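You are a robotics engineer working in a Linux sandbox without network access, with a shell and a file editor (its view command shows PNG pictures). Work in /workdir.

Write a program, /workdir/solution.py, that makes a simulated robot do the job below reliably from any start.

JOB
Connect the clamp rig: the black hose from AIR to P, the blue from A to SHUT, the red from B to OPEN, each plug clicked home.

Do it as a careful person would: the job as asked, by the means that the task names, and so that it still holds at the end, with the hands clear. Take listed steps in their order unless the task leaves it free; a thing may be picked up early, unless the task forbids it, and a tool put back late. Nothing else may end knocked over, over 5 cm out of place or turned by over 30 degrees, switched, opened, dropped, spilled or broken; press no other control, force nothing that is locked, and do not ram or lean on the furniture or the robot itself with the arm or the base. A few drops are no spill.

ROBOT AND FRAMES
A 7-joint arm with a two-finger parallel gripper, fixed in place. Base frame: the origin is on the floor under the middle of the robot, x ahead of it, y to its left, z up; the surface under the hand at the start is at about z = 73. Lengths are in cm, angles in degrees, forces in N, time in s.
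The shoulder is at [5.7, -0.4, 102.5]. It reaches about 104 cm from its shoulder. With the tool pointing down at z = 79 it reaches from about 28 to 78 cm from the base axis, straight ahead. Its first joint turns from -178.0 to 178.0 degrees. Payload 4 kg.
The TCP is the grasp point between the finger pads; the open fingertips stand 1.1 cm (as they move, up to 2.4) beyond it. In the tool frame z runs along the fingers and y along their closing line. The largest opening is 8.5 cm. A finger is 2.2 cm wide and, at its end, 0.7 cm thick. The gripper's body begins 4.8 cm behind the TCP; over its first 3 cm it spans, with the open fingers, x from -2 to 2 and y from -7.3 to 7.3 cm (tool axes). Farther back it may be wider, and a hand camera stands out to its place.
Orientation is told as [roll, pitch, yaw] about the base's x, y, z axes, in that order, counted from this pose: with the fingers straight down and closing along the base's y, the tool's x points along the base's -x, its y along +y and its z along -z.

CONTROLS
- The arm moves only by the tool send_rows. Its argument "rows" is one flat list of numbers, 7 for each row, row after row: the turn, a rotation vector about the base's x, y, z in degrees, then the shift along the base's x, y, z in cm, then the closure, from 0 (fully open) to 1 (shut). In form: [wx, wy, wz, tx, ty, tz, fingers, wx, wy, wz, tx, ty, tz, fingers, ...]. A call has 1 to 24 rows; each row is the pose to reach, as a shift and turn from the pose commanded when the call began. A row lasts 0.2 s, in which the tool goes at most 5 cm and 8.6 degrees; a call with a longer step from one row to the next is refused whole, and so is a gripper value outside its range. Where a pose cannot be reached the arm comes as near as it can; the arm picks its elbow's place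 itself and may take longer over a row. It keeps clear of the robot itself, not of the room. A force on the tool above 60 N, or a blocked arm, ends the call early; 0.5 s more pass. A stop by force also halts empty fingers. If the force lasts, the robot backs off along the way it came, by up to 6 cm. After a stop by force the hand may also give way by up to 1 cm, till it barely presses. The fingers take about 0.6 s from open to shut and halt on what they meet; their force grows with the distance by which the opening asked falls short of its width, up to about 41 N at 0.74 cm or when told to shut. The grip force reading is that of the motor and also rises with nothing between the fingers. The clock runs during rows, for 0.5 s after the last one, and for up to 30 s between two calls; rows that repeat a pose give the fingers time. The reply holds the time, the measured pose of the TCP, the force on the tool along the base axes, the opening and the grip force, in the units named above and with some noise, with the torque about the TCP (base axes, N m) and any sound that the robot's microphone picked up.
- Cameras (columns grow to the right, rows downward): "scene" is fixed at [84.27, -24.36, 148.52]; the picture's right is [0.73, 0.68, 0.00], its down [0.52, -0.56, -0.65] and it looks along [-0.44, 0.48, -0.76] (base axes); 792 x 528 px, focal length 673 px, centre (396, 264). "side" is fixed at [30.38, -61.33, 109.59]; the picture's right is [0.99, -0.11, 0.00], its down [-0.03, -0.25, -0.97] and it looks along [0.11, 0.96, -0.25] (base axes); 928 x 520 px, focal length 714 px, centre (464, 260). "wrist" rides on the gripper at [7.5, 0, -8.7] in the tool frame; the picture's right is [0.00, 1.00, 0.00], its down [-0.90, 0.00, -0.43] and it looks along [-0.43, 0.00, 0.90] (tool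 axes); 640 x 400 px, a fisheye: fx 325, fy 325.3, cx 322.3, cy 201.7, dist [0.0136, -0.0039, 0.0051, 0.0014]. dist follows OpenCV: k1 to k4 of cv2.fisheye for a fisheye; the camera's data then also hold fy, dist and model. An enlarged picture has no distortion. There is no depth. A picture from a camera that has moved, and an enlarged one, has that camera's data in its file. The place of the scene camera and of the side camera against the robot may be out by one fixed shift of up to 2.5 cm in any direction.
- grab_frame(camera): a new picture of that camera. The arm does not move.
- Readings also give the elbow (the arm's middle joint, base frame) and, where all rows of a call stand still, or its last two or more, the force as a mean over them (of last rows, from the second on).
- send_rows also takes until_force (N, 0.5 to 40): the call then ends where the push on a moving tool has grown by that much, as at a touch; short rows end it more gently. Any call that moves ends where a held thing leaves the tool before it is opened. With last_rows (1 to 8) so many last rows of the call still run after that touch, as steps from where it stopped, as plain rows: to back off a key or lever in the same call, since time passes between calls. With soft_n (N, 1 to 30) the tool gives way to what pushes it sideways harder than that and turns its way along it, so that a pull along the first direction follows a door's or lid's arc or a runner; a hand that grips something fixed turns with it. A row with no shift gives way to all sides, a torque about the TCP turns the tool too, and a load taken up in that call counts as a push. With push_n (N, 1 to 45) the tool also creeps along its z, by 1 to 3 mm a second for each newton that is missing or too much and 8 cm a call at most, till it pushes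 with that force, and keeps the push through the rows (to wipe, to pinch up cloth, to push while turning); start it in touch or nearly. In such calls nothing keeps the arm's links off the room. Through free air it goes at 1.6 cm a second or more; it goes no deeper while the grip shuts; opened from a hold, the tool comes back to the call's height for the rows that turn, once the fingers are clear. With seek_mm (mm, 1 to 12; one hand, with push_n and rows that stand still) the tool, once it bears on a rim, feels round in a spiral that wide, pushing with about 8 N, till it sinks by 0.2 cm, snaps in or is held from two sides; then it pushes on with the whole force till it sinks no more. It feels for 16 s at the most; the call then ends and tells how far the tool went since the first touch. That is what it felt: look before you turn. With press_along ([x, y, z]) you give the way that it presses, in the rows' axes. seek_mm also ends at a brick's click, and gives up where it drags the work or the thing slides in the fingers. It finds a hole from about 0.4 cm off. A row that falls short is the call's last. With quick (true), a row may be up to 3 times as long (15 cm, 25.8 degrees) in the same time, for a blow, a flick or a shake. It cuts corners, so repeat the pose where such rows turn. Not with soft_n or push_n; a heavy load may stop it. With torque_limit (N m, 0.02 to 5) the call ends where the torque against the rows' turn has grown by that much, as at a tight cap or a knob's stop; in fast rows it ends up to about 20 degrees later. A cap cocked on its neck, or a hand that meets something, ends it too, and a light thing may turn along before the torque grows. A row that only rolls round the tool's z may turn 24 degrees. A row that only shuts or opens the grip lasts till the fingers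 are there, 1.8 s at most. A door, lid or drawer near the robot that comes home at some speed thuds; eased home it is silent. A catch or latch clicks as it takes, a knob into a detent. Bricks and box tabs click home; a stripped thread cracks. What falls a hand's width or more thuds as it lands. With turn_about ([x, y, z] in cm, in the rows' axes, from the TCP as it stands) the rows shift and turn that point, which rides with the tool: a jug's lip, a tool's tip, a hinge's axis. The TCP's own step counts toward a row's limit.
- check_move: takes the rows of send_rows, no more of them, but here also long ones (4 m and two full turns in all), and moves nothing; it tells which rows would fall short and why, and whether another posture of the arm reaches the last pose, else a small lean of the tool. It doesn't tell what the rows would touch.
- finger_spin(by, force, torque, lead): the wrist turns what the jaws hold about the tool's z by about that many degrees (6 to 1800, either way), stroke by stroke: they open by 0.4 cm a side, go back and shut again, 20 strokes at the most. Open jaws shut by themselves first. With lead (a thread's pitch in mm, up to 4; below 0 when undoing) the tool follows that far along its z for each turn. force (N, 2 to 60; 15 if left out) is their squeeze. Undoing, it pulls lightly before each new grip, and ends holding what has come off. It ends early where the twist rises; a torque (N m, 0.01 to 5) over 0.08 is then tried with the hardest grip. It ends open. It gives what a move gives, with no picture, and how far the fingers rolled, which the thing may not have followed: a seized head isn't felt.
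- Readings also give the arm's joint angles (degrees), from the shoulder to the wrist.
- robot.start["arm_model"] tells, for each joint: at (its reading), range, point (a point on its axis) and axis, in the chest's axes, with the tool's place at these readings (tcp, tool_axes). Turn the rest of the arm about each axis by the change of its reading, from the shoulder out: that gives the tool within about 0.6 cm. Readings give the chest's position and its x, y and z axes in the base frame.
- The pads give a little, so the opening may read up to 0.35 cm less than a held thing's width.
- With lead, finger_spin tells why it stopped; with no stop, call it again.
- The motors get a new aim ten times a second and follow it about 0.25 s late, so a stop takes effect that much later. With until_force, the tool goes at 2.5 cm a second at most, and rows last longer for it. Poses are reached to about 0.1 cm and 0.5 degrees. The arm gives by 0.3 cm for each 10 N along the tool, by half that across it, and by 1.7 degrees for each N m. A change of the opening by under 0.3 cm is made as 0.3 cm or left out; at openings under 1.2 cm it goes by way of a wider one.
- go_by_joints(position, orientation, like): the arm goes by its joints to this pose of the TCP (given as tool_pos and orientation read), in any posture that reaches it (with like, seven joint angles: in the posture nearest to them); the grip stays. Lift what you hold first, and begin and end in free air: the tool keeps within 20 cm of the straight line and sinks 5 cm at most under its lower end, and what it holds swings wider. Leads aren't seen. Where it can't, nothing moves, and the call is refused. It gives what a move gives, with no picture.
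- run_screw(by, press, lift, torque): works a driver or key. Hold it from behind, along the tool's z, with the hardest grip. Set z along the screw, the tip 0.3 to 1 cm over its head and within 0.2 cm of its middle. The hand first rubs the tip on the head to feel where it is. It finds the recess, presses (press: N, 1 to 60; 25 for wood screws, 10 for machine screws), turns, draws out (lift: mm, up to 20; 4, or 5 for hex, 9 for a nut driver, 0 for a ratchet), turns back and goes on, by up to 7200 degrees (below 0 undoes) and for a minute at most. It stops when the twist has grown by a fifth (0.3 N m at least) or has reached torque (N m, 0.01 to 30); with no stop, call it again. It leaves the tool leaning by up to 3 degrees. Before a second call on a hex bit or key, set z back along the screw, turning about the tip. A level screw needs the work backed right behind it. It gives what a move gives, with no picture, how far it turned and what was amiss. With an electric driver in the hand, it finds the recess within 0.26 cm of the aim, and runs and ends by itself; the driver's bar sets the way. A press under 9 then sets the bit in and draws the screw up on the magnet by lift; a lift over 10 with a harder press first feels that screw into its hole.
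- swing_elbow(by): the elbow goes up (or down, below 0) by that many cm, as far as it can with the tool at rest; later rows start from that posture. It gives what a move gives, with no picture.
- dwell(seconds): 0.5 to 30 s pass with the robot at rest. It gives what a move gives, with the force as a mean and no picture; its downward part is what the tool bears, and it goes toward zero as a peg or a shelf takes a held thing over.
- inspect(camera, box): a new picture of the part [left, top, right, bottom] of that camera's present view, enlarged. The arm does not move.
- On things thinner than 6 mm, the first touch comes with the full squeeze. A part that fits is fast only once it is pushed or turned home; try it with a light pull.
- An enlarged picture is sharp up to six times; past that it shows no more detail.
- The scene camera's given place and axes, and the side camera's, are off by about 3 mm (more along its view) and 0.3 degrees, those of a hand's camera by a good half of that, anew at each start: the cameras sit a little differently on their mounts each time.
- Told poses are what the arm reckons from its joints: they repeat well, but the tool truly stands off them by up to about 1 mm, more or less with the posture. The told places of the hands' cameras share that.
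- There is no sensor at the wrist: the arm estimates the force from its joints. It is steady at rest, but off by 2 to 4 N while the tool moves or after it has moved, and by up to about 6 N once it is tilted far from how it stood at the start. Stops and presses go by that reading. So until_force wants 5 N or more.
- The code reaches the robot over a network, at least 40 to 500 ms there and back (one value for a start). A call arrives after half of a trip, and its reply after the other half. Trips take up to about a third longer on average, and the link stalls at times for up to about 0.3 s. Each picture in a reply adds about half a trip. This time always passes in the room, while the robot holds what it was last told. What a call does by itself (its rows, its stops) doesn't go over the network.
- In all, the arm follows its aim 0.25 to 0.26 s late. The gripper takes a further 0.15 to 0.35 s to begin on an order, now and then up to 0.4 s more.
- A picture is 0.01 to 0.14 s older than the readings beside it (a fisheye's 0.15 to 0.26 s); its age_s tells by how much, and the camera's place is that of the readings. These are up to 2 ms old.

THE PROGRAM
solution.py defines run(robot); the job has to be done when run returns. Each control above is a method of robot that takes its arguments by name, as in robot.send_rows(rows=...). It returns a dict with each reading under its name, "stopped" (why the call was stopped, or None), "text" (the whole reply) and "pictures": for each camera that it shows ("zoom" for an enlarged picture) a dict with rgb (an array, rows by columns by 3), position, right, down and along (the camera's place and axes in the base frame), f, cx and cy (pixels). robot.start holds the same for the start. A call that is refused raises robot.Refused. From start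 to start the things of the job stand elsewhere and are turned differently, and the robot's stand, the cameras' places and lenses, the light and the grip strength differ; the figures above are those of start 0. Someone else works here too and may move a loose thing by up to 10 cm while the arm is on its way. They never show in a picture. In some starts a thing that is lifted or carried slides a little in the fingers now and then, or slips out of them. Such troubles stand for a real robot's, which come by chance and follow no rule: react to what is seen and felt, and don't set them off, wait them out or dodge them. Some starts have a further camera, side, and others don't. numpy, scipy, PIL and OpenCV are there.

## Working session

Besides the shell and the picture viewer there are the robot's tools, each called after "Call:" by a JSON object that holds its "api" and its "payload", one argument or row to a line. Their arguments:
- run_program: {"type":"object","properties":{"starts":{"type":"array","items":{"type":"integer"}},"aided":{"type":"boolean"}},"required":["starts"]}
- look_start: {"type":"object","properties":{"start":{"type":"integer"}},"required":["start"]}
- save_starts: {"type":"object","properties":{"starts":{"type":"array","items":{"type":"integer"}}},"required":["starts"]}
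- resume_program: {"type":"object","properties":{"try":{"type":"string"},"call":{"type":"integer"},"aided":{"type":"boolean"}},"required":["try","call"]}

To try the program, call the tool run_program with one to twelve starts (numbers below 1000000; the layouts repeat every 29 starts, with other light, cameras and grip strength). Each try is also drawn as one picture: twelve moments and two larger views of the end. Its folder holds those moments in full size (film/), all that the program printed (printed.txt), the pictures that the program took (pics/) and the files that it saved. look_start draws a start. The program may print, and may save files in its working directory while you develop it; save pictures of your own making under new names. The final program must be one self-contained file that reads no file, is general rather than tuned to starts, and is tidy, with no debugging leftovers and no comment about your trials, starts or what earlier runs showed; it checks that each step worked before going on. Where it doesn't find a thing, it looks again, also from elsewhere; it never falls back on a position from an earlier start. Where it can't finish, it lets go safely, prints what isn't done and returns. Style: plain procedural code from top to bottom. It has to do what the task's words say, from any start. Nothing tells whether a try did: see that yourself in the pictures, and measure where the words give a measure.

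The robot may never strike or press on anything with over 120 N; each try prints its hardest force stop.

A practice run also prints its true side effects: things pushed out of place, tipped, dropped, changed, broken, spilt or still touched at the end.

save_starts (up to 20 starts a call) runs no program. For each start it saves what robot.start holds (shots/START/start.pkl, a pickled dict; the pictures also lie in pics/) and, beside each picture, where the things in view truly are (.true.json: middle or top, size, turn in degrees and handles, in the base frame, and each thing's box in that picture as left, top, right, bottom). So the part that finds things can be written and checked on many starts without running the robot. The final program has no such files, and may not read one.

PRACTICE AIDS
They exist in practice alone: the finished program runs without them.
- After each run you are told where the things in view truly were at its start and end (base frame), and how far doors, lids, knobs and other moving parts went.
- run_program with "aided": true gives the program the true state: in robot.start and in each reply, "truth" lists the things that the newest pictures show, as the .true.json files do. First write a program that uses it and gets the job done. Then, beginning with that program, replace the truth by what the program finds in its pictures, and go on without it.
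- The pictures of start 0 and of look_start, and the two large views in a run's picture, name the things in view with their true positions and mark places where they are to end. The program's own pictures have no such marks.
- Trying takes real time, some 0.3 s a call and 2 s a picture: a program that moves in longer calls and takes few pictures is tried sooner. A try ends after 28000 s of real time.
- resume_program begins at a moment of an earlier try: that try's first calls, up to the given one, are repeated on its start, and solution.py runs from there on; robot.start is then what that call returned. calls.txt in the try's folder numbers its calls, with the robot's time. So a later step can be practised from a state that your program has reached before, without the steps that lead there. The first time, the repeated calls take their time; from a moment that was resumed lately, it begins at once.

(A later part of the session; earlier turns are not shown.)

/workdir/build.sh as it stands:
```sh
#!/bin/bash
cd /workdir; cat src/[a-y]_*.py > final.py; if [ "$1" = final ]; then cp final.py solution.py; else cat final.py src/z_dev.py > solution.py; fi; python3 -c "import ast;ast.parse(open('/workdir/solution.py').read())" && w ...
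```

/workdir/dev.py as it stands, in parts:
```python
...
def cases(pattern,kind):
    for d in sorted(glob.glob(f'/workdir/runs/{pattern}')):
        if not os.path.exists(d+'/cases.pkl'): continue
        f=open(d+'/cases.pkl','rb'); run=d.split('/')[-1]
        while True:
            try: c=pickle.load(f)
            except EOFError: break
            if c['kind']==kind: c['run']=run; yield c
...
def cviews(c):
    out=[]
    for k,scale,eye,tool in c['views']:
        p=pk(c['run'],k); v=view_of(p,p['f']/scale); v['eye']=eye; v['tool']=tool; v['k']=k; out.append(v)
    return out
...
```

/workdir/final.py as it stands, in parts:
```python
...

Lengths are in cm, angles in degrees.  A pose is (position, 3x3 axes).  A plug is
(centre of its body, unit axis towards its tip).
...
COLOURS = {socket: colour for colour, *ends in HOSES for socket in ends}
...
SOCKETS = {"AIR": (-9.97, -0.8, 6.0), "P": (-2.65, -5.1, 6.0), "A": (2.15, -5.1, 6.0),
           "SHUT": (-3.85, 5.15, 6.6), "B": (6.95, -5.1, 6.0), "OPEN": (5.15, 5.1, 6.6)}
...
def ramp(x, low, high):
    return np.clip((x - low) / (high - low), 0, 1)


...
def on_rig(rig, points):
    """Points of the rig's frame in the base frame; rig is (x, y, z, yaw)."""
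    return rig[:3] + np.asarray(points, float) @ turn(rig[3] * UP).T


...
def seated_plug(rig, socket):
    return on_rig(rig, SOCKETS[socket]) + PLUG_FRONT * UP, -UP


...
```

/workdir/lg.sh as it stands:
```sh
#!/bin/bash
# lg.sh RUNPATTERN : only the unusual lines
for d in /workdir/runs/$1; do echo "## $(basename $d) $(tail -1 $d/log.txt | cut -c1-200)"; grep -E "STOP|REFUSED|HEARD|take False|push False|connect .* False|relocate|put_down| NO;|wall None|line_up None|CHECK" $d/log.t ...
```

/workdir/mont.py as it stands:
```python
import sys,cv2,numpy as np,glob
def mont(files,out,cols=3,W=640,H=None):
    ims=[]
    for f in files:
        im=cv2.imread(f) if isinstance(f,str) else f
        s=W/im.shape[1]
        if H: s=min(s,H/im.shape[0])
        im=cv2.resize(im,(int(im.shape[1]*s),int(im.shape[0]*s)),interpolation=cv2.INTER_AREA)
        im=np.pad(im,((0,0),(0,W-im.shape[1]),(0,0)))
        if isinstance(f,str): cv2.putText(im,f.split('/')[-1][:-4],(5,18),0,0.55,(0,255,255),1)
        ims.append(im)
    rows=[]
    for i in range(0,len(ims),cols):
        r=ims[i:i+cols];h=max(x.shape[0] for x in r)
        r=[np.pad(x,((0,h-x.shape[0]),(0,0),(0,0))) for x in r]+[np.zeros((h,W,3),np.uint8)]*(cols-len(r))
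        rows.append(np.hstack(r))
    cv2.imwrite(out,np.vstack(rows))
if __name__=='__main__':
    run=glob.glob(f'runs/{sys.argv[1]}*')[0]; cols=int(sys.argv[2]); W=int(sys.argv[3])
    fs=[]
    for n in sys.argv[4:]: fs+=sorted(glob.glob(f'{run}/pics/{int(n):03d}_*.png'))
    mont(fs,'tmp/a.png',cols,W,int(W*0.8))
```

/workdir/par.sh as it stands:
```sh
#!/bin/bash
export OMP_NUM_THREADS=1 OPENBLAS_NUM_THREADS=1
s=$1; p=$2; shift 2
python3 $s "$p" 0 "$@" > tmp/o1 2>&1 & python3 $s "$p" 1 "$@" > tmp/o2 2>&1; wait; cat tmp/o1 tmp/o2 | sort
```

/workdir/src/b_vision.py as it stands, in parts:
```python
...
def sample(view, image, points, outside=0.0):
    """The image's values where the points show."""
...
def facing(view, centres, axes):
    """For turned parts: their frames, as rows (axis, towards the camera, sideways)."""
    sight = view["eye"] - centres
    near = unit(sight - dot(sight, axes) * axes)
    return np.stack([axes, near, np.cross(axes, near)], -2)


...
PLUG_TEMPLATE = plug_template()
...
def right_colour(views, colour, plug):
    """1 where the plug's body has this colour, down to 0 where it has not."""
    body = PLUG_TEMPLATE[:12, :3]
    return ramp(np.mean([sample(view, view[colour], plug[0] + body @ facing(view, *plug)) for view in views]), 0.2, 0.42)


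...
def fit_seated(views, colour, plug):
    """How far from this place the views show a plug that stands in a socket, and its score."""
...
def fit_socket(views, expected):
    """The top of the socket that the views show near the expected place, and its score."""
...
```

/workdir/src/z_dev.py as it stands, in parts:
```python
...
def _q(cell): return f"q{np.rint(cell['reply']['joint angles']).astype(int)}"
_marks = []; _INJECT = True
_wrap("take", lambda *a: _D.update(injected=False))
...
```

```bash
cd /workdir; for d in runs/024_*; do echo "## $d"; grep -E "INJECT|seek|push |HEARD|== connect .* False|take False|relocate|line_up None" $d/log.txt | cut -c1-230; done
```

```text
## runs/024_start100
[46 p15 79s]   INJECT [-0.3   0.01  0.  ]
[50 p15 86s]   seek ['the tool went since the first touch: [0.23, -0.02, -1.18]'] snap 1.36
[51 p15 87s]   push True [0.6, -0.5, -2.0] [(0.1, -0.6), (0.11, 5.3), (0.12, 11.6), (1.3, -1.4), (1.3, -1.6)] [-0.3, -0.2, -1.6] q[47 53 22 88 21 64 47]
[87 p26 145s]   INJECT [ 0.25 -0.25  0.  ]
[92 p26 150s]   push True [2.7, -0.2, -0.1] [(0.57, 5.7), (0.67, 9.7), (0.76, 13.5), (1.2, 11.9), (1.2, 4.1)] [2.0, 1.6, 4.1] q[-14  59 -16  66   3  89 -19]
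[139 p40 251s]   INJECT [-0.01  0.4   0.  ]
[143 p40 262s]   seek ['the tool went since the first touch: [0.03, -0.37, -1.2]'] snap 1.36
[144 p40 263s]   push True [3.1, 0.1, 0.0] [(0.06, 1.0), (0.07, 6.3), (0.08, 11.9), (1.27, 1.7), (1.27, 1.3)] [2.7, 0.5, 1.3] q[-36  66   1  77 -45  89 -29]
[181 p51 330s]   INJECT [-0.16 -0.19  0.  ]
[189 p51 337s]   push True [2.1, -0.4, -2.3] [(0.21, -2.1), (0.32, 1.3), (0.46, 3.0), (0.69, 4.2), (0.77, 8.2), (0.85, 11.6), (1.29, 9.7), (1.29, 4.8)] [4.4, 0.5, 4.8] q[ 12  62 -27  66  52  91  33]
[236 p65 448s]   INJECT [0.3  0.03 0.  ]
[243 p65 455s]   push False [0.3, 0.3, 0.3] [(0.64, 4.2), (0.75, 9.0), (0.84, 12.9), (1.04, 15.5), (1.07, 20.2), (1.1, 23.9), (1.15, 29.5)] [-7.4, 0.0, 29.5] q[-28  66  33 107 -88  99  -9]
[258 p69 473s]   push True [0.8, 0.7, -0.9] [(0.44, 6.2), (0.69, 7.7), (0.75, 12.0), (0.85, 15.8), (0.91, 20.6), (1.28, 21.0), (1.25, 7.2)] [3.3, 3.4, 7.2] q[-28  66  34 109 -89  99  -8]
[294 p80 530s]   INJECT [-0.28  0.21  0.  ]
[298 p80 537s]   seek ['the tool went since the first touch: [0.31, -0.12, -1.19]'] snap 1.41
[299 p80 538s]   push True [2.8, -1.3, -1.1] [(-0.01, -0.6), (0.0, 4.4), (0.0, 9.3), (1.21, 0.4), (1.21, -0.5)] [3.4, -1.9, -0.5] q[14 61 19 54  3 84 48]
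## runs/024_start104
[45 p15 82s]   INJECT [-0.18 -0.24  0.  ]
[48 p15 88s]   seek ['the tool went since the first touch: [0.13, 0.22, -1.2]'] snap 1.4
[49 p15 89s]   push True [-2.9, -0.6, -1.3] [(-0.03, 1.9), (-0.02, 9.3), (1.19, 1.8), (1.19, 1.3)] [-3.6, 0.5, 1.3] q[-37  42 -14 122 -42  45 -28]
[85 p26 156s]   INJECT [0.34 0.06 0.  ]
[89 p26 165s]   seek ['the tool went since the first touch: [-0.33, 0.05, -1.17]'] snap 1.4
[90 p26 166s]   push True [-4.7, -1.7, -1.0] [(-0.01, -1.8), (-0.0, 5.1), (-0.0, 12.1), (1.17, -0.5), (1.17, -1.2)] [-3.6, -1.7, -1.2] q[ -5  52 -11  87  12  82   0]
[137 p40 268s]   INJECT [-0.33  0.22  0.  ]
[141 p40 277s]   seek ['the tool went since the first touch: [0.33, 0.09, -0.55]'] None 1.37
[146 p40 282s]   push False [-2.4, -0.9, 0.4] [(-0.03, 0.6), (-0.03, 8.3), (-0.02, 15.7), (0.53, 1.8), (0.53, 8.3), (0.54, 15.5), (0.58, 22.4), (0.65, 25.9), (0.82, 28.9)] [-5.1, -2.7, 28.9] q[-23  50  24  99 -43  80 -10]
[158 p44 303s]   seek ['the tool went since the first touch: [-0.03, 0.44, -1.26]'] snap 1.37
[159 p44 304s]   push True [-4.2, 0.3, 1.4] [(0.03, 2.7), (0.04, 8.8), (0.06, 14.6), (1.33, 2.8), (1.32, 2.1)] [-4.1, -1.6, 2.1] q[-26  54  21  96 -42  83  -9]
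[197 p55 371s]   INJECT [ 0.06 -0.24  0.  ]
[201 p55 379s]   seek ['the tool went since the first touch: [-0.15, 0.18, -1.15]'] snap 1.37
[202 p55 380s]   push True [-2.3, 0.1, -2.2] [(0.04, -1.2), (0.03, 4.3), (0.04, 10.7), (1.21, -1.2), (1.21, -0.8)] [-1.0, 2.4, -0.8] q[ 17  48 -16  95  41  72  25]
[240 p65 452s] relocate
[240 p65 452s] == connect B False cpu 32
[275 p75 524s] relocate
[275 p75 524s] == connect B False cpu 38
[319 p89 628s]   INJECT [0.15 0.26 0.  ]
[323 p89 636s]   seek ['the tool went since the first touch: [-0.19, -0.18, -1.15]'] snap 1.4
[324 p89 637s]   push True [-1.1, 0.6, 0.5] [(-0.05, 2.3), (-0.05, 8.4), (-0.04, 14.1), (1.12, 0.6), (1.12, 1.0)] [-4.1, 0.2, 1.0] q[-32  53  20  94 -45  82 -15]
[361 p100 706s]   INJECT [-0.33 -0.11  0.  ]
[369 p100 714s]   push True [-2.6, -0.8, -0.6] [(0.09, -2.4), (0.3, -2.4), (0.39, 3.2), (0.62, 3.0), (0.7, 7.6), (0.82, 11.3), (1.21, 10.2), (1.21, 5.4)] [-1.1, 1.5, 5.4] q[  5  63 -10  60  28  97  21]
## runs/024_start106
[52 p18 83s]   INJECT [ 0.3  -0.04  0.  ]
[60 p18 91s]   push True [-2.0, 0.5, 1.2] [(0.15, 0.3), (0.34, 3.1), (0.47, 6.0), (0.68, 9.9), (0.76, 13.4), (0.86, 17.2), (1.35, 15.1), (1.34, 7.4)] [-4.1, -2.9, 7.4] q[66 69  9 70 43 85 38]
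[96 p29 152s]   INJECT [-0.22  0.27  0.  ]
[100 p29 163s]   seek ['the tool went since the first touch: [0.15, -0.42, -1.18]'] snap 1.41
[101 p29 164s]   push True [2.0, -1.2, 0.3] [(0.06, 1.1), (0.07, 6.7), (0.07, 12.4), (1.26, 1.5), (1.26, 1.0)] [2.7, -2.4, 1.0] q[ -6  55 -14  79 -22  70 -44]
[148 p43 266s]   INJECT [-0.03 -0.4   0.  ]
[156 p43 274s]   push True [0.5, -1.2, 0.5] [(0.12, -0.8), (0.27, 3.5), (0.41, 6.5), (0.69, 8.8), (0.78, 12.4), (0.88, 16.1), (1.3, 13.8), (1.29, 6.9)] [2.4, 0.6, 6.9] q[ -4  59  10  79 -50  82 -33]
[192 p54 337s]   INJECT [0.18 0.17 0.  ]
[198 p54 343s]   push True [-1.9, -1.3, 0.7] [(0.45, 7.0), (0.68, 9.7), (0.73, 12.6), (0.87, 15.6), (1.29, 15.0), (1.28, 7.7)] [-5.4, -4.3, 7.7] q[46 60 12 56 16 79 56]
[236 p64 404s] relocate
[236 p64 404s] == connect B False cpu 31
[280 p78 486s]   INJECT [-0.3 -0.   0. ]
[290 p78 496s]   push True [2.8, -2.4, 1.0] [(0.15, -1.6), (0.19, 1.9), (0.39, 5.2), (0.66, 8.5), (0.68, 12.9), (0.75, 16.4), (0.87, 19.8), (0.99, 22.1), (1.52, 18.9), (1.51, 10.2)] [4.4, 1.7, 10.2] q[-13  66   2  67 -46  89 -37]
[326 p89 560s]   INJECT [ 0.26 -0.24  0.  ]
[332 p89 566s]   push True [-1.1, -1.8, -0.9] [(0.43, 6.1), (0.68, 8.0), (0.75, 12.4), (0.83, 15.4), (1.29, 13.3), (1.29, 6.8)] [-3.5, -1.6, 6.8] q[  1  70 -13  37 -15  93 -56]
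## runs/024_start17
[45 p15 91s]   INJECT [-0.18 -0.24  0.  ]
[51 p15 98s]   push True [1.9, -0.3, 2.2] [(0.57, 7.9), (0.66, 13.2), (0.78, 18.7), (0.86, 24.2), (1.27, 21.1), (1.26, 6.4)] [4.0, 0.9, 6.4] q[-28  40  -2 122 -48  49 -23]
[88 p26 175s]   INJECT [0.34 0.06 0.  ]
[92 p26 184s]   seek ['the tool went since the first touch: [-0.31, -0.1, -1.16]'] snap 1.4
[93 p26 185s]   push True [-2.0, 0.1, 2.0] [(-0.01, 3.0), (0.0, 9.6), (0.01, 16.4), (1.18, 1.4), (1.18, 1.3)] [0.3, 0.8, 1.3] q[ -6  57 -15  81  15  89  -3]
[140 p40 296s]   INJECT [-0.34  0.22  0.  ]
[144 p40 306s]   seek ['the tool went since the first touch: [0.19, -0.19, -0.72]'] None 1.36
[149 p40 312s]   push True [3.5, -2.6, 2.5] [(-0.04, 3.3), (-0.05, 10.2), (-0.04, 17.4), (0.68, 3.5), (0.69, 10.4), (0.7, 17.7), (0.76, 21.7), (1.26, 18.0), (1.24, 6.3)] [1.3, -3.1, 6.3] q[-20  48  26 102 -44  76 -10]
[186 p51 386s]   INJECT [ 0.06 -0.24  0.  ]
[190 p51 396s]   seek ['the tool went since the first touch: [-0.18, 0.27, -1.18]'] snap 1.4
[191 p51 397s]   push True [-1.0, -0.1, -0.5] [(-0.03, 1.1), (-0.04, 7.0), (-0.03, 13.1), (1.13, -0.5), (1.13, -0.6)] [-0.9, -1.9, -0.6] q[ 15  47 -23 101  51  71  22]
[229 p61 477s] relocate
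[229 p61 477s] == connect B False cpu 30
[273 p75 590s]   INJECT [0.14 0.26 0.  ]
[277 p75 601s]   seek ['the tool went since the first touch: [-0.33, -0.44, -0.77]'] None 1.4
[282 p75 606s]   push True [1.1, -1.4, 2.5] [(0.05, 4.5), (0.04, 10.4), (0.06, 17.3), (0.82, 3.4), (0.83, 10.3), (0.84, 17.1), (0.89, 23.2), (1.4, 17.0), (1.39, 8.1)] [2.6, 1.0, 8.1] q[-34  53  18  94 -44  80 -15]
[319 p86 683s]   INJECT [-0.33 -0.11  0.  ]
[328 p86 694s]   push True [-0.7, -0.6, 0.0] [(0.11, -0.4), (0.21, 2.0), (0.37, 5.1), (0.54, 6.6), (0.62, 11.8), (0.71, 15.8), (0.8, 20.5), (1.2, 17.7), (1.19, 6.6)] [1.3, 0.3, 6.6] q[ -3  59 -17  65  26  92  14]
```

```bash
cd /workdir; sed -i 's/_INJECT = True/_INJECT = False/' src/z_dev.py; ./build.sh; awk 'length>120{print FILENAME":"FNR": "$0}' src/[a-y]_*.py; python3 -m pyflakes final.py 2>&1 | head; python3 - <<'E'
import ast,re
s=open('/workdir/final.py').read(); t=ast.parse(s)
names=[n.name for n in t.body if isinstance(n,ast.FunctionDef)]
for n in t.body:
    if isinstance(n,ast.Assign):
        for x in ast.walk(n.targets[0]):
            if isinstance(x,ast.Name): names.append(x.id)
print([n for n in names if len(re.findall(r'\b'+n+r'\b',s))<2])
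E
```

```text
1368 solution.py
src/b_vision.py:136:     return ramp(np.mean([sample(view, view[colour], plug[0] + body @ facing(view, *plug)) for view in views]), 0.2, 0.42)
src/b_vision.py:220:         marks[np.linalg.norm(centres - centre, axis=1) + 1.3 * np.linalg.norm(axes - axis, axis=1) < 1 + reach / 20] = -9
src/c_plan.py:232:     """For each bearing from a socket, how hard its hose would be to finish if the free end came to stand about there."""
python3.13: No module named pyflakes
['run']
```

```bash
cd /workdir; python3 - <<'E'
def sub(p,a,b):
    s=open(p).read(); assert s.count(a)==1,(p,a,s.count(a)); open(p,'w').write(s.replace(a,b))
B='src/b_vision.py'; C='src/c_plan.py'; D='src/d_motion.py'; J='src/e_job.py'; A='src/a_head.py'
sub(B,'''    body = PLUG_TEMPLATE[:12, :3]
    return ramp(np.mean([sample(view, view[colour], plug[0] + body @ facing(view, *plug)) for view in views]), 0.2, 0.42)
''','''    seen = [sample(view, view[colour], plug[0] + PLUG_TEMPLATE[:12, :3] @ facing(view, *plug)) for view in views]
    return ramp(np.mean(seen), 0.2, 0.42)
''')
sub(B,'''        marks[np.linalg.norm(centres - centre, axis=1) + 1.3 * np.linalg.norm(axes - axis, axis=1) < 1 + reach / 20] = -9
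''','''        unlike = np.linalg.norm(centres - centre, axis=1) + 1.3 * np.linalg.norm(axes - axis, axis=1)
        marks[unlike < 1 + reach / 20] = -np.inf
''')
sub(C,'''    """For each bearing from a socket, how hard its hose would be to finish if the free end came to stand about there."""''',
'''    """For each bearing from a socket, how hard its hose would be to finish if the free end came to stand there."""''')
sub(A,'''Lengths are in cm, angles in degrees.''','''For each of the six plugs in turn the robot finds the rig and the plug with its hand camera,
picks a grasp that also suits the push, looks at how the plug sits in the fingers and where the
socket is, and pushes until it clicks.  It then looks whether all plugs so far are still home.

Lengths are in cm, angles in degrees.''')
s=open(C).read(); open(C,'w').write('\n'+s.lstrip('\n') if not s.startswith('\n\n') else s)
E
./build.sh; grep -n -B3 -A1 "^# -----" final.py | head -80; cat > chk.py <<'E'
import sys,re,glob,numpy as np
E
```

```text
1374 solution.py
60-MOST_TRIES = 8
61-
62-
63:# ---------------------------------------------------------------- geometry
64-
--
136-    return best, marks.max()
137-
138-
139:# ---------------------------------------------------------------- pictures
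140-
--
493-
494-
495-
496:# ---------------------------------------------------------------- poses and paths
497-
--
578-    return [(high, upright_tool(twist(pose[1]))), near, pose]
579-
580-
581:# ---------------------------------------------------------------- what is in the way
582-
--
638-    return np.min(least - things[:, 3], -1)
639-
640-
641:# ---------------------------------------------------------------- choosing a grasp
642-
--
840-    lacks += [6 - span(spots, centre + ahead * axis) for centre, axis in [plug, *others] for ahead in range(-8, 9, 4)]
841-    return spots[np.argmin(span(spots, plug[0]) + 4 * np.maximum(lacks, 0).sum(0))]
842-
843:# ---------------------------------------------------------------- moving and looking
844-
--
985-    return views
986-
987-
988:# ---------------------------------------------------------------- finding things
989-
--
1073-    return [], []
1074-
1075-
1076:# ---------------------------------------------------------------- handling a plug
1077-
--
1252-    relocate(cell, socket, plugs, views)
1253-
1254-
1255:# ---------------------------------------------------------------- the job
1256-
```

```bash
cd /workdir; cat > build.sh <<'E'
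#!/bin/bash
cd /workdir
python3 - "$1" <<'P'
import glob,sys,ast
s='\n\n\n'.join(open(f).read().strip('\n') for f in sorted(glob.glob('src/[a-y]_*.py')))+'\n'
open('final.py','w').write(s)
if sys.argv[1]!='final': s+=open('src/z_dev.py').read()
ast.parse(s); open('solution.py','w').write(s); print(len(s.splitlines()),'lines')
P
E
./build.sh
```

```text
1374 lines
```

Call:
{"api": "run_program", "payload": {
  "starts": [200,201,202,203,204,205,206,207,208,209,210,211]
}}

```text
start 200: the program ran to its end; ended at 543 s after 284 calls; force stops 0; side effects: none; picture: runs/025_start200/film.png
truly, at the start (base frame, cm): black hose middle [32.3, 22.1, 73.6]; black plug middle [42.5, 25.2, 73.9], turned -75.0 degrees; black plug middle [42.8, 21.2, 73.7], turned -83.0 degrees; blue hose middle [45.7, 28.7, 73.6]; blue plug middle [35.3, 25.8, 73.9], turned 105.0 degrees; blue plug middle [35.2, 30.1, 73.7], turned 95.0 degrees; red hose middle [45.8, 35.1, 73.6]; red plug middle [35.1, 33.5, 73.9], turned 98.0 degrees; red plug middle [35.5, 37.7, 73.7], turned 88.0 degrees; clamp rig middle [44.6, -9.2, 76.6], turned -100.0 degrees
truly, at the end (base frame, cm): black hose middle [42.1, -1.3, 90.2]; black plug middle [40.1, -5.7, 80.1], turned -31.0 degrees; black plug middle [45.5, 0.8, 80.1], turned -56.0 degrees; blue hose middle [45.4, -6.7, 89.5]; blue plug middle [39.4, -10.4, 80.1], turned 131.0 degrees; blue plug middle [50.4, -6.1, 80.7], turned -76.0 degrees; red hose middle [44.7, -14.2, 89.9]; red plug middle [38.6, -15.2, 80.1], turned 126.0 degrees; red plug middle [48.9, -15.0, 80.6], turned -101.0 degrees; clamp rig middle [44.6, -9.2, 76.6], turned -100.0 degrees
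All six plugs are clicked home.

start 201: the program ran to its end; ended at 593 s after 290 calls; force stops 0; side effects: none; picture: runs/025_start201/film.png
truly, at the start (base frame, cm): black hose middle [46.6, 16.5, 73.6]; black plug middle [57.2, 18.5, 73.9], turned -79.0 degrees; black plug middle [56.8, 14.1, 73.7], turned -91.0 degrees; blue hose middle [55.7, 23.6, 73.6]; blue plug middle [45.3, 20.8, 73.9], turned 104.0 degrees; blue plug middle [45.2, 25.0, 73.7], turned 94.0 degrees; red hose middle [56.6, 30.7, 73.6]; red plug middle [46.1, 28.0, 73.9], turned 105.0 degrees; red plug middle [46.1, 32.3, 73.8], turned 93.0 degrees; clamp rig middle [57.4, -6.8, 76.6], turned -97.0 degrees
truly, at the end (base frame, cm): black hose middle [54.9, 0.9, 90.2]; black plug middle [52.8, -3.4, 80.1], turned -35.0 degrees; black plug middle [57.9, 3.3, 80.1], turned -60.0 degrees; blue hose middle [58.2, -3.9, 89.5]; blue plug middle [52.2, -8.2, 80.1], turned 133.0 degrees; blue plug middle [63.1, -3.5, 80.7], turned -41.0 degrees; red hose middle [56.7, -13.0, 89.6]; red plug middle [51.6, -12.9, 80.1], turned 123.0 degrees; red plug middle [61.9, -12.4, 80.7], turned 161.0 degrees; clamp rig middle [57.4, -6.8, 76.6], turned -97.0 degrees
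All six plugs are clicked home.

start 202: the program ran to its end; ended at 576 s after 322 calls; force stops 0; side effects: none; picture: runs/025_start202/film.png
truly, at the start (base frame, cm): black hose middle [19.3, -24.8, 73.5]; black plug middle [23.7, -34.5, 73.9], turned -154.0 degrees; black plug middle [19.4, -35.4, 73.7], turned -167.0 degrees; blue hose middle [33.0, -40.8, 73.5]; blue plug middle [30.6, -30.3, 73.9], turned 14.0 degrees; blue plug middle [34.8, -30.3, 73.7], turned 2.0 degrees; red hose middle [42.9, -40.7, 73.5]; red plug middle [38.6, -30.9, 73.9], turned 25.0 degrees; red plug middle [42.9, -30.0, 73.7], turned 12.0 degrees
truly, at the end (base frame, cm): black hose middle [5.6, -40.6, 90.3]; black plug middle [10.2, -41.6, 80.1], turned 39.0 degrees; black plug middle [2.4, -38.6, 80.1], turned 81.0 degrees; blue hose middle [3.2, -43.7, 89.4]; blue plug middle [-2.3, -39.4, 80.1], turned 60.0 degrees; blue plug middle [5.2, -48.4, 80.7], turned -136.0 degrees; red hose middle [-3.9, -45.4, 89.7]; red plug middle [-7.1, -40.2, 80.1], turned 47.0 degrees; red plug middle [-3.6, -49.9, 80.7], turned -161.0 degrees; clamp rig middle [0.5, -44.0, 76.6], turned -171.0 degrees
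All six plugs are clicked home.

start 203: the program ran to its end; ended at 576 s after 295 calls; force stops 0; side effects: none; picture: runs/025_start203/film.png
truly, at the start (base frame, cm): black hose middle [39.2, 22.1, 73.5]; black plug middle [49.9, 23.2, 73.9], turned -83.0 degrees; black plug middle [49.4, 18.9, 73.7], turned -95.0 degrees; blue hose middle [50.7, 28.1, 73.5]; blue plug middle [40.3, 25.8, 73.9], turned 102.0 degrees; blue plug middle [40.2, 29.9, 73.7], turned 92.0 degrees; red hose middle [48.0, 38.9, 73.5]; red plug middle [38.8, 33.4, 73.9], turned 122.0 degrees; red plug middle [37.4, 37.5, 73.7], turned 110.0 degrees; clamp rig middle [51.2, -1.5, 76.6], turned -106.0 degrees
truly, at the end (base frame, cm): black hose middle [49.4, 6.0, 90.3]; black plug middle [47.2, 2.5, 80.1], turned -25.0 degrees; black plug middle [53.2, 8.3, 80.1], turned -54.0 degrees; blue hose middle [52.1, 1.1, 89.4]; blue plug middle [45.8, -2.1, 80.1], turned 129.0 degrees; blue plug middle [57.3, 0.8, 80.7], turned -73.0 degrees; red hose middle [50.1, -6.5, 89.9]; red plug middle [44.5, -6.7, 80.1], turned 147.0 degrees; red plug middle [54.7, -7.8, 80.7], turned -152.0 degrees; clamp rig middle [51.2, -1.5, 76.6], turned -106.0 degrees
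All six plugs are clicked home.

start 204: the program ran to its end; ended at 506 s after 289 calls; force stops 0; side effects: none; picture: runs/025_start204/film.png
truly, at the start (base frame, cm): black hose middle [42.2, 30.7, 73.5]; black plug middle [43.8, 41.2, 73.9], turned -8.0 degrees; black plug middle [47.9, 39.6, 73.7], turned -20.0 degrees; blue hose middle [40.8, 45.2, 73.5]; blue plug middle [35.2, 36.0, 73.9], turned 149.0 degrees; blue plug middle [32.1, 39.0, 73.7], turned 137.0 degrees; red hose middle [34.3, 51.3, 73.5]; red plug middle [29.8, 41.6, 73.9], turned 156.0 degrees; red plug middle [26.4, 44.2, 73.7], turned 144.0 degrees; clamp rig middle [63.4, 17.7, 76.6], turned -68.0 degrees
truly, at the end (base frame, cm): black hose middle [59.3, 20.7, 89.6]; black plug middle [58.8, 26.6, 80.1], turned 127.0 degrees; black plug middle [57.7, 18.3, 80.1], turned 143.0 degrees; blue hose middle [62.4, 20.2, 89.2]; blue plug middle [59.6, 14.0, 80.1], turned 158.0 degrees; blue plug middle [66.6, 23.4, 80.7], turned -137.0 degrees; red hose middle [65.9, 12.7, 89.8]; red plug middle [61.4, 9.5, 80.1], turned 159.0 degrees; red plug middle [70.1, 15.0, 80.7], turned -133.0 degrees; clamp rig middle [63.4, 17.7, 76.6], turned -68.0 degrees
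All six plugs are clicked home.

start 205: the program ran to its end; ended at 625 s after 319 calls; force stops 0; side effects: none; picture: runs/025_start205/film.png
truly, at the start (base frame, cm): black hose middle [32.8, -22.0, 73.5]; black plug middle [34.4, -32.6, 73.9], turned -172.0 degrees; black plug middle [30.2, -32.3, 73.7], turned 177.0 degrees; blue hose middle [38.2, -40.8, 73.5]; blue plug middle [35.7, -30.3, 73.9], turned 13.0 degrees; blue plug middle [39.8, -30.3, 73.7], turned 3.0 degrees; red hose middle [49.1, -37.4, 73.5]; red plug middle [43.3, -28.3, 73.9], turned 33.0 degrees; red plug middle [47.4, -26.9, 73.7], turned 21.0 degrees; clamp rig middle [4.2, -42.6, 76.6], turned 164.0 degrees
truly, at the end (base frame, cm): black hose middle [12.0, -40.9, 90.2]; black plug middle [8.1, -38.6, 80.1], turned -127.0 degrees; black plug middle [14.0, -44.5, 80.1], turned -149.0 degrees; blue hose middle [6.4, -43.3, 89.5]; blue plug middle [3.5, -37.3, 80.1], turned 48.0 degrees; blue plug middle [6.6, -48.7, 80.7], turned 164.0 degrees; red hose middle [-1.1, -41.5, 89.8]; red plug middle [-1.1, -36.0, 80.1], turned 48.0 degrees; red plug middle [-2.1, -46.3, 80.7], turned 102.0 degrees; clamp rig middle [4.2, -42.6, 76.6], turned 164.0 degrees
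truly, parts that move: brown mailer left front ear turns from 90 (shut) to 0 (open) degrees: -0 at the start, -0 to -0 on the way, -0 at the end; brown mailer front wall turns from 90 (shut) to 0 (open) degrees: 0 at the start, 0 to 0 on the way, 0 at the end
All six plugs are clicked home.

start 206: the program ran to its end; ended at 613 s after 343 calls; force stops 0; side effects: none; picture: runs/025_start206/film.png
truly, at the start (base frame, cm): black hose middle [29.6, 21.7, 73.5]; black plug middle [40.1, 23.7, 73.9], turned -78.0 degrees; black plug middle [40.0, 19.4, 73.7], turned -90.0 degrees; blue hose middle [45.7, 28.1, 73.5]; blue plug middle [35.3, 25.6, 73.9], turned 104.0 degrees; blue plug middle [35.2, 29.9, 73.7], turned 92.0 degrees; red hose middle [45.5, 34.5, 73.6]; red plug middle [34.9, 32.9, 73.9], turned 100.0 degrees; red plug middle [35.1, 37.1, 73.7], turned 88.0 degrees; clamp rig middle [45.5, -1.9, 76.6], turned -61.0 degrees
truly, at the end (base frame, cm): black hose middle [38.9, 1.9, 90.3]; black plug middle [39.8, -2.0, 80.1], turned 42.0 degrees; black plug middle [40.0, 6.4, 80.1], turned -15.0 degrees; blue hose middle [44.2, 0.7, 89.2]; blue plug middle [42.2, -6.1, 80.1], turned 159.0 degrees; blue plug middle [48.1, 4.1, 80.7], turned -24.0 degrees; red hose middle [48.1, -5.5, 89.5]; red plug middle [44.5, -10.4, 80.1], turned 147.0 degrees; red plug middle [52.5, -3.8, 80.7], turned -55.0 degrees; clamp rig middle [45.5, -1.9, 76.6], turned -61.0 degrees
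All six plugs are clicked home.

start 207: the program ran to its end; ended at 504 s after 286 calls; force stops 0; side effects: none; picture: runs/025_start207/film.png
truly, at the start (base frame, cm): black hose middle [30.9, 33.2, 73.6]; black plug middle [41.6, 34.5, 73.9], turned -83.0 degrees; black plug middle [41.0, 30.1, 73.7], turned -95.0 degrees; blue hose middle [45.7, 38.6, 73.6]; blue plug middle [35.3, 36.0, 73.9], turned 102.0 degrees; blue plug middle [35.2, 40.0, 73.7], turned 94.0 degrees; red hose middle [39.7, 46.1, 73.5]; red plug middle [29.4, 42.8, 73.9], turned 108.0 degrees; red plug middle [29.1, 47.1, 73.7], turned 96.0 degrees; clamp rig middle [44.5, 1.6, 76.6], turned -80.0 degrees
truly, at the end (base frame, cm): black hose middle [39.9, 8.2, 90.2]; black plug middle [39.2, 3.4, 80.1], turned -28.0 degrees; black plug middle [42.0, 11.3, 80.1], turned -53.0 degrees; blue hose middle [44.4, 4.4, 89.5]; blue plug middle [40.0, -1.3, 80.1], turned 152.0 degrees; blue plug middle [49.0, 6.4, 80.7], turned -49.0 degrees; red hose middle [46.0, -2.9, 89.8]; red plug middle [40.8, -6.0, 80.1], turned 158.0 degrees; red plug middle [50.5, -2.4, 80.7], turned -91.0 degrees; clamp rig middle [44.5, 1.6, 76.6], turned -80.0 degrees
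All six plugs are clicked home.

start 208: the program ran to its end; ended at 572 s after 330 calls; force stops 0; side effects: none; picture: runs/025_start208/film.png
truly, at the start (base frame, cm): black hose middle [36.6, 26.4, 73.5]; black plug middle [41.9, 35.7, 73.9], turned -28.0 degrees; black plug middle [45.1, 32.8, 73.7], turned -41.0 degrees; blue hose middle [40.8, 45.1, 73.5]; blue plug middle [35.2, 36.0, 73.9], turned 149.0 degrees; blue plug middle [32.1, 38.9, 73.7], turned 137.0 degrees; red hose middle [32.7, 50.1, 73.5]; red plug middle [28.5, 40.2, 73.9], turned 158.0 degrees; red plug middle [25.0, 42.7, 73.7], turned 146.0 degrees; clamp rig middle [63.2, 17.9, 76.6], turned -65.0 degrees
truly, at the end (base frame, cm): black hose middle [58.7, 22.0, 90.1]; black plug middle [58.4, 26.7, 80.1], turned 129.0 degrees; black plug middle [57.5, 18.4, 80.1], turned 149.0 degrees; blue hose middle [62.4, 20.5, 89.4]; blue plug middle [59.6, 14.0, 80.1], turned 150.0 degrees; blue plug middle [66.3, 23.7, 80.7], turned -17.0 degrees; red hose middle [65.6, 12.8, 89.7]; red plug middle [61.6, 9.7, 80.1], turned 157.0 degrees; red plug middle [70.0, 15.6, 80.7], turned -154.0 degrees; clamp rig middle [63.2, 17.9, 76.6], turned -65.0 degrees
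All six plugs are clicked home.

start 209: the program ran to its end; ended at 540 s after 289 calls; force stops 0; side effects: none; picture: runs/025_start209/film.png
truly, at the start (base frame, cm): black hose middle [37.1, 29.4, 73.5]; black plug middle [41.1, 39.4, 73.9], turned -21.0 degrees; black plug middle [44.7, 36.8, 73.7], turned -35.0 degrees; blue hose middle [40.3, 45.5, 73.9]; blue plug middle [35.1, 36.1, 73.9], turned 152.0 degrees; blue plug middle [31.9, 39.1, 73.8], turned 140.0 degrees; red hose middle [38.2, 49.2, 73.8]; red plug middle [29.6, 43.0, 73.8], turned 125.0 degrees; red plug middle [27.8, 46.7, 73.7], turned 115.0 degrees; clamp rig middle [60.9, 24.6, 76.6], turned -61.0 degrees
truly, at the end (base frame, cm): black hose middle [56.7, 26.7, 89.5]; black plug middle [55.4, 33.0, 80.1], turned 137.0 degrees; black plug middle [55.2, 24.6, 80.1], turned 156.0 degrees; blue hose middle [60.0, 26.6, 89.4]; blue plug middle [57.5, 20.5, 80.1], turned 161.0 degrees; blue plug middle [63.5, 30.6, 80.7], turned -129.0 degrees; red hose middle [63.7, 19.9, 89.7]; red plug middle [59.9, 16.3, 80.1], turned 156.0 degrees; red plug middle [67.9, 22.7, 80.7], turned -157.0 degrees; clamp rig middle [60.9, 24.6, 76.6], turned -61.0 degrees
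All six plugs are clicked home.

start 210: the program ran to its end; ended at 536 s after 284 calls; force stops 0; side effects: none; picture: runs/025_start210/film.png
truly, at the start (base frame, cm): black hose middle [35.7, 21.6, 73.5]; black plug middle [46.5, 21.9, 73.9], turned -88.0 degrees; black plug middle [45.5, 17.6, 73.7], turned -100.0 degrees; blue hose middle [45.7, 28.0, 73.5]; blue plug middle [35.3, 26.0, 73.9], turned 100.0 degrees; blue plug middle [35.2, 30.0, 73.7], turned 91.0 degrees; red hose middle [46.8, 34.9, 73.5]; red plug middle [36.2, 34.0, 73.9], turned 96.0 degrees; red plug middle [36.6, 38.2, 73.7], turned 84.0 degrees; clamp rig middle [45.3, -7.1, 76.6], turned -108.0 degrees
truly, at the end (base frame, cm): black hose middle [44.8, -1.2, 90.3]; black plug middle [47.6, 2.6, 80.1], turned 118.0 degrees; black plug middle [41.4, -3.0, 80.1], turned 142.0 degrees; blue hose middle [45.9, -5.1, 89.4]; blue plug middle [39.9, -7.6, 80.1], turned 127.0 degrees; blue plug middle [51.5, -5.0, 80.7], turned -122.0 degrees; red hose middle [44.1, -11.9, 89.7]; red plug middle [38.5, -12.2, 80.1], turned 126.0 degrees; red plug middle [48.7, -13.5, 80.7], turned -147.0 degrees; clamp rig middle [45.3, -7.1, 76.6], turned -108.0 degrees
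All six plugs are clicked home.

start 211: the program ran to its end; ended at 571 s after 316 calls; force stops 0; side effects: none; picture: runs/025_start211/film.png
truly, at the start (base frame, cm): black hose middle [31.0, 18.5, 73.5]; black plug middle [41.4, 20.9, 73.9], turned -76.0 degrees; black plug middle [41.4, 16.5, 73.7], turned -89.0 degrees; blue hose middle [45.7, 28.1, 73.5]; blue plug middle [35.3, 25.6, 73.9], turned 104.0 degrees; blue plug middle [35.2, 29.9, 73.7], turned 92.0 degrees; red hose middle [43.4, 34.3, 73.7]; red plug middle [32.7, 34.1, 73.9], turned 92.0 degrees; red plug middle [33.5, 38.3, 73.7], turned 80.0 degrees
truly, at the end (base frame, cm): black hose middle [39.0, -3.0, 90.3]; black plug middle [38.1, -6.9, 80.1], turned 10.0 degrees; black plug middle [42.0, 0.5, 80.1], turned -47.0 degrees; blue hose middle [43.2, -6.6, 89.4]; blue plug middle [38.4, -11.7, 80.1], turned 149.0 degrees; blue plug middle [48.2, -5.3, 80.7], turned -59.0 degrees; red hose middle [44.0, -13.8, 89.7]; red plug middle [38.5, -16.5, 80.1], turned 138.0 degrees; red plug middle [48.6, -14.2, 80.7], turned -84.0 degrees; clamp rig middle [43.2, -9.4, 76.6], turned -88.0 degrees
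All six plugs are clicked home.
```

```bash
cd /workdir; ./lg.sh "025_*" 210; ls runs/025_start200; cat runs/025_start200/printed.txt | head
```

```text
## 025_start200 [283 p79 540s] check_rig (array([ 44.81,  -9.13,  72.76, 260.71]), 0.63) A 3.5 z-0.03 xy0.09; AIR 4.8 z-0.06 xy0.09; B 4.5 z-0.04 xy0.02; OPEN 4.7 z0.01 xy0.03; P 4.4 z-0.02 xy0.07; SHUT 4.6 z-0.02 xy
## 025_start201 [289 p79 590s] check_rig (array([ 57.43,  -6.78,  72.78, 263.01]), 0.66) A 3.3 z0.04 xy0.10; AIR 5.2 z-0.06 xy0.04; B 4.3 z-0.00 xy0.05; OPEN 5.3 z0.01 xy0.07; P 4.9 z0.02 xy0.11; SHUT 5.2 z-0.04 xy0.
[271 p76 562s] STOP stopped in row 6: the force on the tool changed by as much as was asked; the commanded pos [61.72, -14.23, 83.3] [-1.8, -0.5, -1.2] [-44.3, 65.5, -20.0, 60.2, -27.0, 78.4, -56.6]
## 025_start202 [321 p89 574s] check_rig (array([  0.6 , -44.13,  72.84, 190.25]), 0.6) A 4.6 z0.08 xy0.16; AIR 4.0 z-0.01 xy0.12; B 4.1 z0.08 xy0.04; OPEN 5.1 z-0.00 xy0.07; P 3.8 z0.09 xy0.07; SHUT 4.9 z0.03 xy0.06
[36 p11 58s] put_down
[36 p11 58s] relocate
[36 p11 58s] == connect AIR False cpu 7
## 025_start203 [294 p84 573s] check_rig (array([ 51.08,  -1.55,  72.66, 253.91]), 0.59) A 3.2 z-0.04 xy0.09; AIR 4.6 z-0.09 xy0.08; B 3.9 z-0.05 xy0.08; OPEN 4.9 z-0.02 xy0.07; P 2.0 z-0.10 xy0.11 NO; P 3.1 z0.14 xy
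[294 p84 573s] check_rig (array([ 51.08,  -1.55,  72.66, 253.91]), 0.59) A 3.2 z-0.04 xy0.09; AIR 4.6 z-0.09 xy0.08; B 3.9 z-0.05 xy0.08; OPEN 4.9 z-0.02 xy0.07; P 2.0 z-0.10 xy0.11 NO; P 3.1 z0.14 xy0.15; SHUT
## 025_start204 [288 p79 503s] check_rig (array([ 63.69,  18.02,  72.73, 292.51]), 0.56) A 3.6 z0.16 xy0.18; AIR 5.2 z0.05 xy0.13; B 3.3 z0.20 xy0.15; OPEN 4.8 z0.06 xy0.06; P 3.8 z0.16 xy0.09; SHUT 5.0 z0.05 xy0.02;
## 025_start205 [318 p89 622s] check_rig (array([  4.13, -42.75,  72.75, 164.97]), 0.62) A 3.3 z0.07 xy0.09; AIR 4.2 z0.01 xy0.07; B 4.3 z0.05 xy0.07; OPEN 4.7 z0.03 xy0.03; P 3.1 z0.01 xy0.08; SHUT 4.7 z0.04 xy0.02;
[31 p11 61s] STOP stopped in row 7: the force on the tool changed by as much as was asked; the commanded pos [34.24, -31.45, 76.48] [-0.3, -5.2, 4.0] [26.4, 76.9, 67.3, 138.3, 40.4, -27.1, -125.2]
[31 p11 61s] take False cost 5.3 [-0.7   0.    2.11] a51.0 s0.0 side[ 0.  -0.1  1. ] L-15 w219 spin-123 arc0 near [(3.67, 0.06)] width 2.66 0.3 q[  26   77   67  138   40  -27 -125] 
[34 p11 67s] put_down
[34 p11 67s] == connect AIR False cpu 6
## 025_start206 [342 p96 610s] check_rig (array([ 45.54,  -2.  ,  72.8 , 299.36]), 0.58) A 4.0 z0.09 xy0.13; AIR 3.7 z0.03 xy0.08; B 4.5 z0.05 xy0.02; OPEN 4.8 z0.10 xy0.06; P 4.1 z0.01 xy0.08; SHUT 4.4 z0.06 xy0.01;
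[34 p11 58s] STOP stopped in row 5: the held thing left the tool; the commanded pose is now the measured one [38.93, 23.34, 81.18] [1.5, -1.8, 1.3] [94.3, 45.8, 58.2, 142.8, 33.4, -22.2, -82.3]
[34 p11 58s] take False cost 7.6 [-0.53  0.    2.16] a63.0 s0.0 side[-0.1 -0.1  1. ] L-169 w209 spin123 arc0 near [(4.23, 0.08)] width 0.0 35.3 q[ 94  46  58 143  33 -22 -82] 
[37 p11 67s] put_down
[37 p11 67s] == connect AIR False cpu 6
[107 p32 188s] take False cost 3.1 [-0.47  0.    1.93] a33.0 s0.0 side[ 0.9  0.4 -0.1] L51 w222 spin30 arc48 near [(2.66, 0.03)] width 2.72 0.1 q[-28  50 -20  93  -3  76 -29] 
[110 p32 192s] put_down
[110 p32 192s] == connect P False cpu 16
## 025_start207 [285 p79 501s] check_rig (array([ 44.79,   1.58,  72.78, 280.  ]), 0.63) A 3.7 z0.00 xy0.09; AIR 4.4 z0.15 xy0.03; B 3.7 z0.01 xy0.08; OPEN 4.5 z0.08 xy0.05; P 4.0 z0.06 xy0.09; SHUT 4.4 z-0.04 xy0.06
## 025_start208 [329 p90 569s] check_rig (array([ 63.05,  18.43,  72.77, 294.79]), 0.63) A 3.6 z0.12 xy0.11; AIR 5.1 z0.08 xy0.14; B 3.6 z-0.06 xy0.08; OPEN 4.9 z-0.01 xy0.03; P 3.4 z0.20 xy0.05; SHUT 5.1 z0.06 xy0.0
[90 p28 166s] STOP stopped in row 6: the force on the tool changed by as much as was asked; the commanded pos [58.22, 17.42, 82.82] [-1.1, 0.1, 0.7] [-5.5, 60.1, -12.7, 64.3, -24.1, 77.6, -53.2]
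[178 p51 312s] take False cost 7.0 [-0.47  0.    1.9 ] a27.0 s0.0 side[ 0.4 -0.9 -0.1] L165 w319 spin229 arc195 near [(5.07, 0.73)] width 0.0 25.0 q[-34  51 -40 122 -41  -6 -78] 
[181 p51 317s] put_down
[181 p51 317s] == connect SHUT False cpu 25
[268 p76 472s] STOP stopped in row 6: the force on the tool changed by as much as was asked; the commanded pos [62.04, 7.52, 82.13] [1.6, 0.3, 1.4] [-15.5, 71.4, 5.5, 57.5, -55.7, 95.3, -43.9]
## 025_start209 [288 p79 537s] check_rig (array([ 60.91,  24.81,  72.73, 298.93]), 0.59) A 3.8 z0.11 xy0.15; AIR 4.6 z0.11 xy0.14; B 2.9 z0.06 xy0.17; OPEN 4.8 z0.03 xy0.01; P 3.2 z0.04 xy0.10; SHUT 4.9 z0.02 xy0.02;
## 025_start210 [283 p79 533s] check_rig (array([ 45.46,  -7.13,  72.88, 252.88]), 0.63) A 3.6 z0.10 xy0.05; AIR 4.3 z0.20 xy0.19; B 4.0 z0.04 xy0.03; OPEN 4.6 z0.27 xy0.04; P 3.9 z0.13 xy0.09; SHUT 4.4 z0.13 xy0.08;
## 025_start211 [315 p89 569s] check_rig (array([ 43.42,  -9.25,  72.93, 273.08]), 0.62) A 4.8 z0.08 xy0.12; AIR 4.1 z0.08 xy0.09; B 4.2 z0.18 xy0.08; OPEN 5.2 z0.06 xy0.02; P 4.5 z0.04 xy0.11; SHUT 5.1 z0.10 xy0.03;
[30 p11 52s] take False cost 6.1 [-0.64  0.    2.13] a57.0 s0.0 side[-0.2 -0.2  1. ] L-153 w199 spin107 arc0 near [(2.56, 0.01)] width 2.71 0.1 q[106  57  69 142  46 -20 -97] 
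[33 p11 62s] put_down
[33 p11 62s] == connect AIR False cpu 6
calls.txt
cases.pkl
film
film.png
log.txt
pics
printed.txt
solution.py
All six plugs are clicked home.
```

View /workdir/runs/025_start205/film.png

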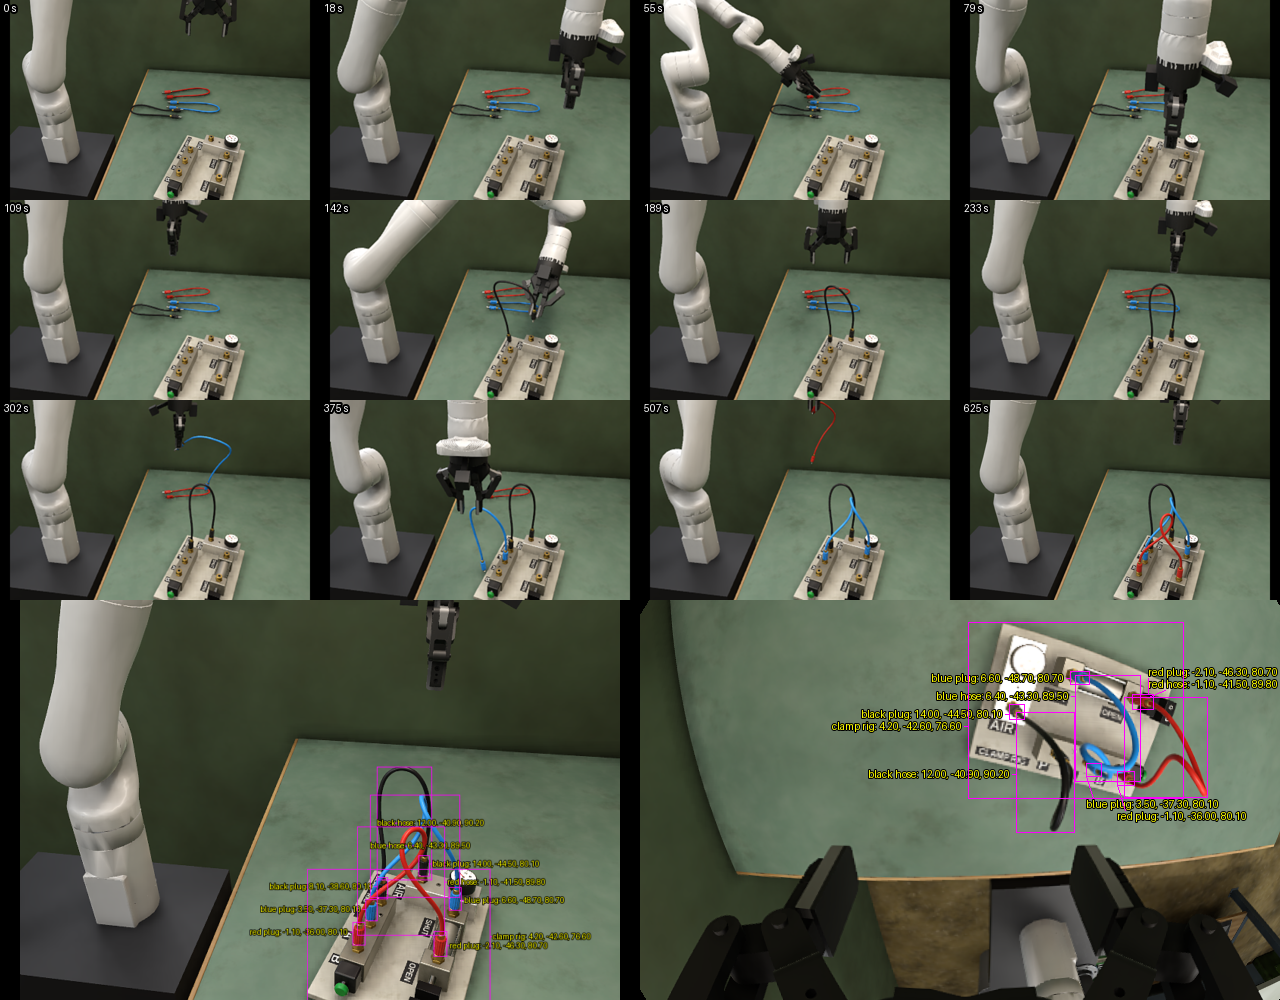

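```bash
cd /workdir; grep -h " NO;" runs/0[12]*/log.txt | sed 's/.*), [0-9.]*) //' | cut -c1-250 | tail -20; cat > t45.py <<'E'
from dev import *
pat=sys.argv[1]; part=int(sys.argv[2])
for n,d in enumerate(sorted(glob.glob('runs/'+pat))):
    if n%2!=part: continue
    run=d.split('/')[-1]; done=set()
    for c in cases(run,'seated'):
        k=c['views'][0][0]
        if k in done: continue
        done.add(k); vs=cviews(c)
        for s in SOCKETS:
            top=on_rig(c['rig'],SOCKETS[s]); m=fit_socket(vs,top)[1]
            print(s in c['seated'],f"{m:.3f}",f"{fit_seated(vs,COLOURS[s],seated_plug(c['rig'],s))[1]:.2f}",s,run,k)
E
time ./par.sh t45.py "025_*" > tmp/t45.txt; grep ^False tmp/t45.txt | head -8; echo; grep ^False tmp/t45.txt | awk '{print $2}' | awk '{a[NR]=$1}END{print a[int(NR*.1)],a[int(NR/2)],a[NR]}'; grep ^True tmp/t45.txt | tail -8;  grep ^True tmp/t45.txt | sort -k3 -n | head -8; grep ^False tmp/t45.txt | sort -k3 -n | tail -5
```

```text
A 4.3 z0.06 xy0.11; AIR 4.0 z0.01 xy0.12; B 0.0 z-0.32 xy0.46 NO; B 0.0 z-0.69 xy0.37 NO; OPEN 0.0 z-0.35 xy0.02 NO; OPEN 0.0 z-0.78 xy0.46 NO; P 4.5 z0.04 xy0.06; SHUT 4.6 z0.03 xy0.04;
A 3.7 z-0.04 xy0.05; AIR 4.5 z-0.05 xy0.09; B 0.0 z-0.27 xy0.03 NO; B 0.0 z-0.53 xy0.36 NO; OPEN 0.0 z-0.36 xy0.03 NO; OPEN 0.0 z-0.48 xy0.01 NO; P 4.0 z-0.07 xy0.07; SHUT 4.4 z-0.04 xy0.02;
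A 3.2 z-0.04 xy0.09; AIR 4.6 z-0.09 xy0.08; B 3.9 z-0.05 xy0.08; OPEN 4.9 z-0.02 xy0.07; P 2.0 z-0.10 xy0.11 NO; P 3.1 z0.14 xy0.15; SHUT 4.8 z-0.07 xy0.03;
False 0.302 0.13 P 025_start210 16
False 0.314 0.00 B 025_start209 52
False 0.340 0.00 B 025_start210 52
False 0.361 0.00 A 025_start210 16
False 0.368 0.00 B 025_start210 41
False 0.370 0.00 B 025_start210 16
False 0.371 0.00 A 025_start210 27
False 0.371 0.00 B 025_start205 62

0.406 0.494 0.623
True 0.285 4.89 SHUT 025_start204 66
True 0.286 4.81 OPEN 025_start204 77
True 0.287 5.05 AIR 025_start202 62
True 0.288 4.92 SHUT 025_start202 76
True 0.288 5.19 AIR 025_start211 76
True 0.294 5.00 SHUT 025_start204 52
True 0.299 5.10 SHUT 025_start202 62
True 0.305 5.00 SHUT 025_start204 77
True 0.161 2.02 P 025_start203 79
True 0.164 2.47 P 025_start203 54
True 0.160 2.59 P 025_start203 68
True 0.133 2.87 B 025_start209 77
True 0.136 3.09 P 025_start209 52
True 0.182 3.09 P 025_start203 27
True 0.130 3.12 P 025_start205 87
True 0.159 3.12 P 025_start203 82
False 0.607 0.00 OPEN 025_start203 27
False 0.608 0.00 OPEN 025_start203 41
False 0.620 0.00 OPEN 025_start203 16
False 0.623 0.00 OPEN 025_start211 62
False 0.302 0.13 P 025_start210 16
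real	1m18.687s
user	2m30.:00s
sys	0m2.349s
```

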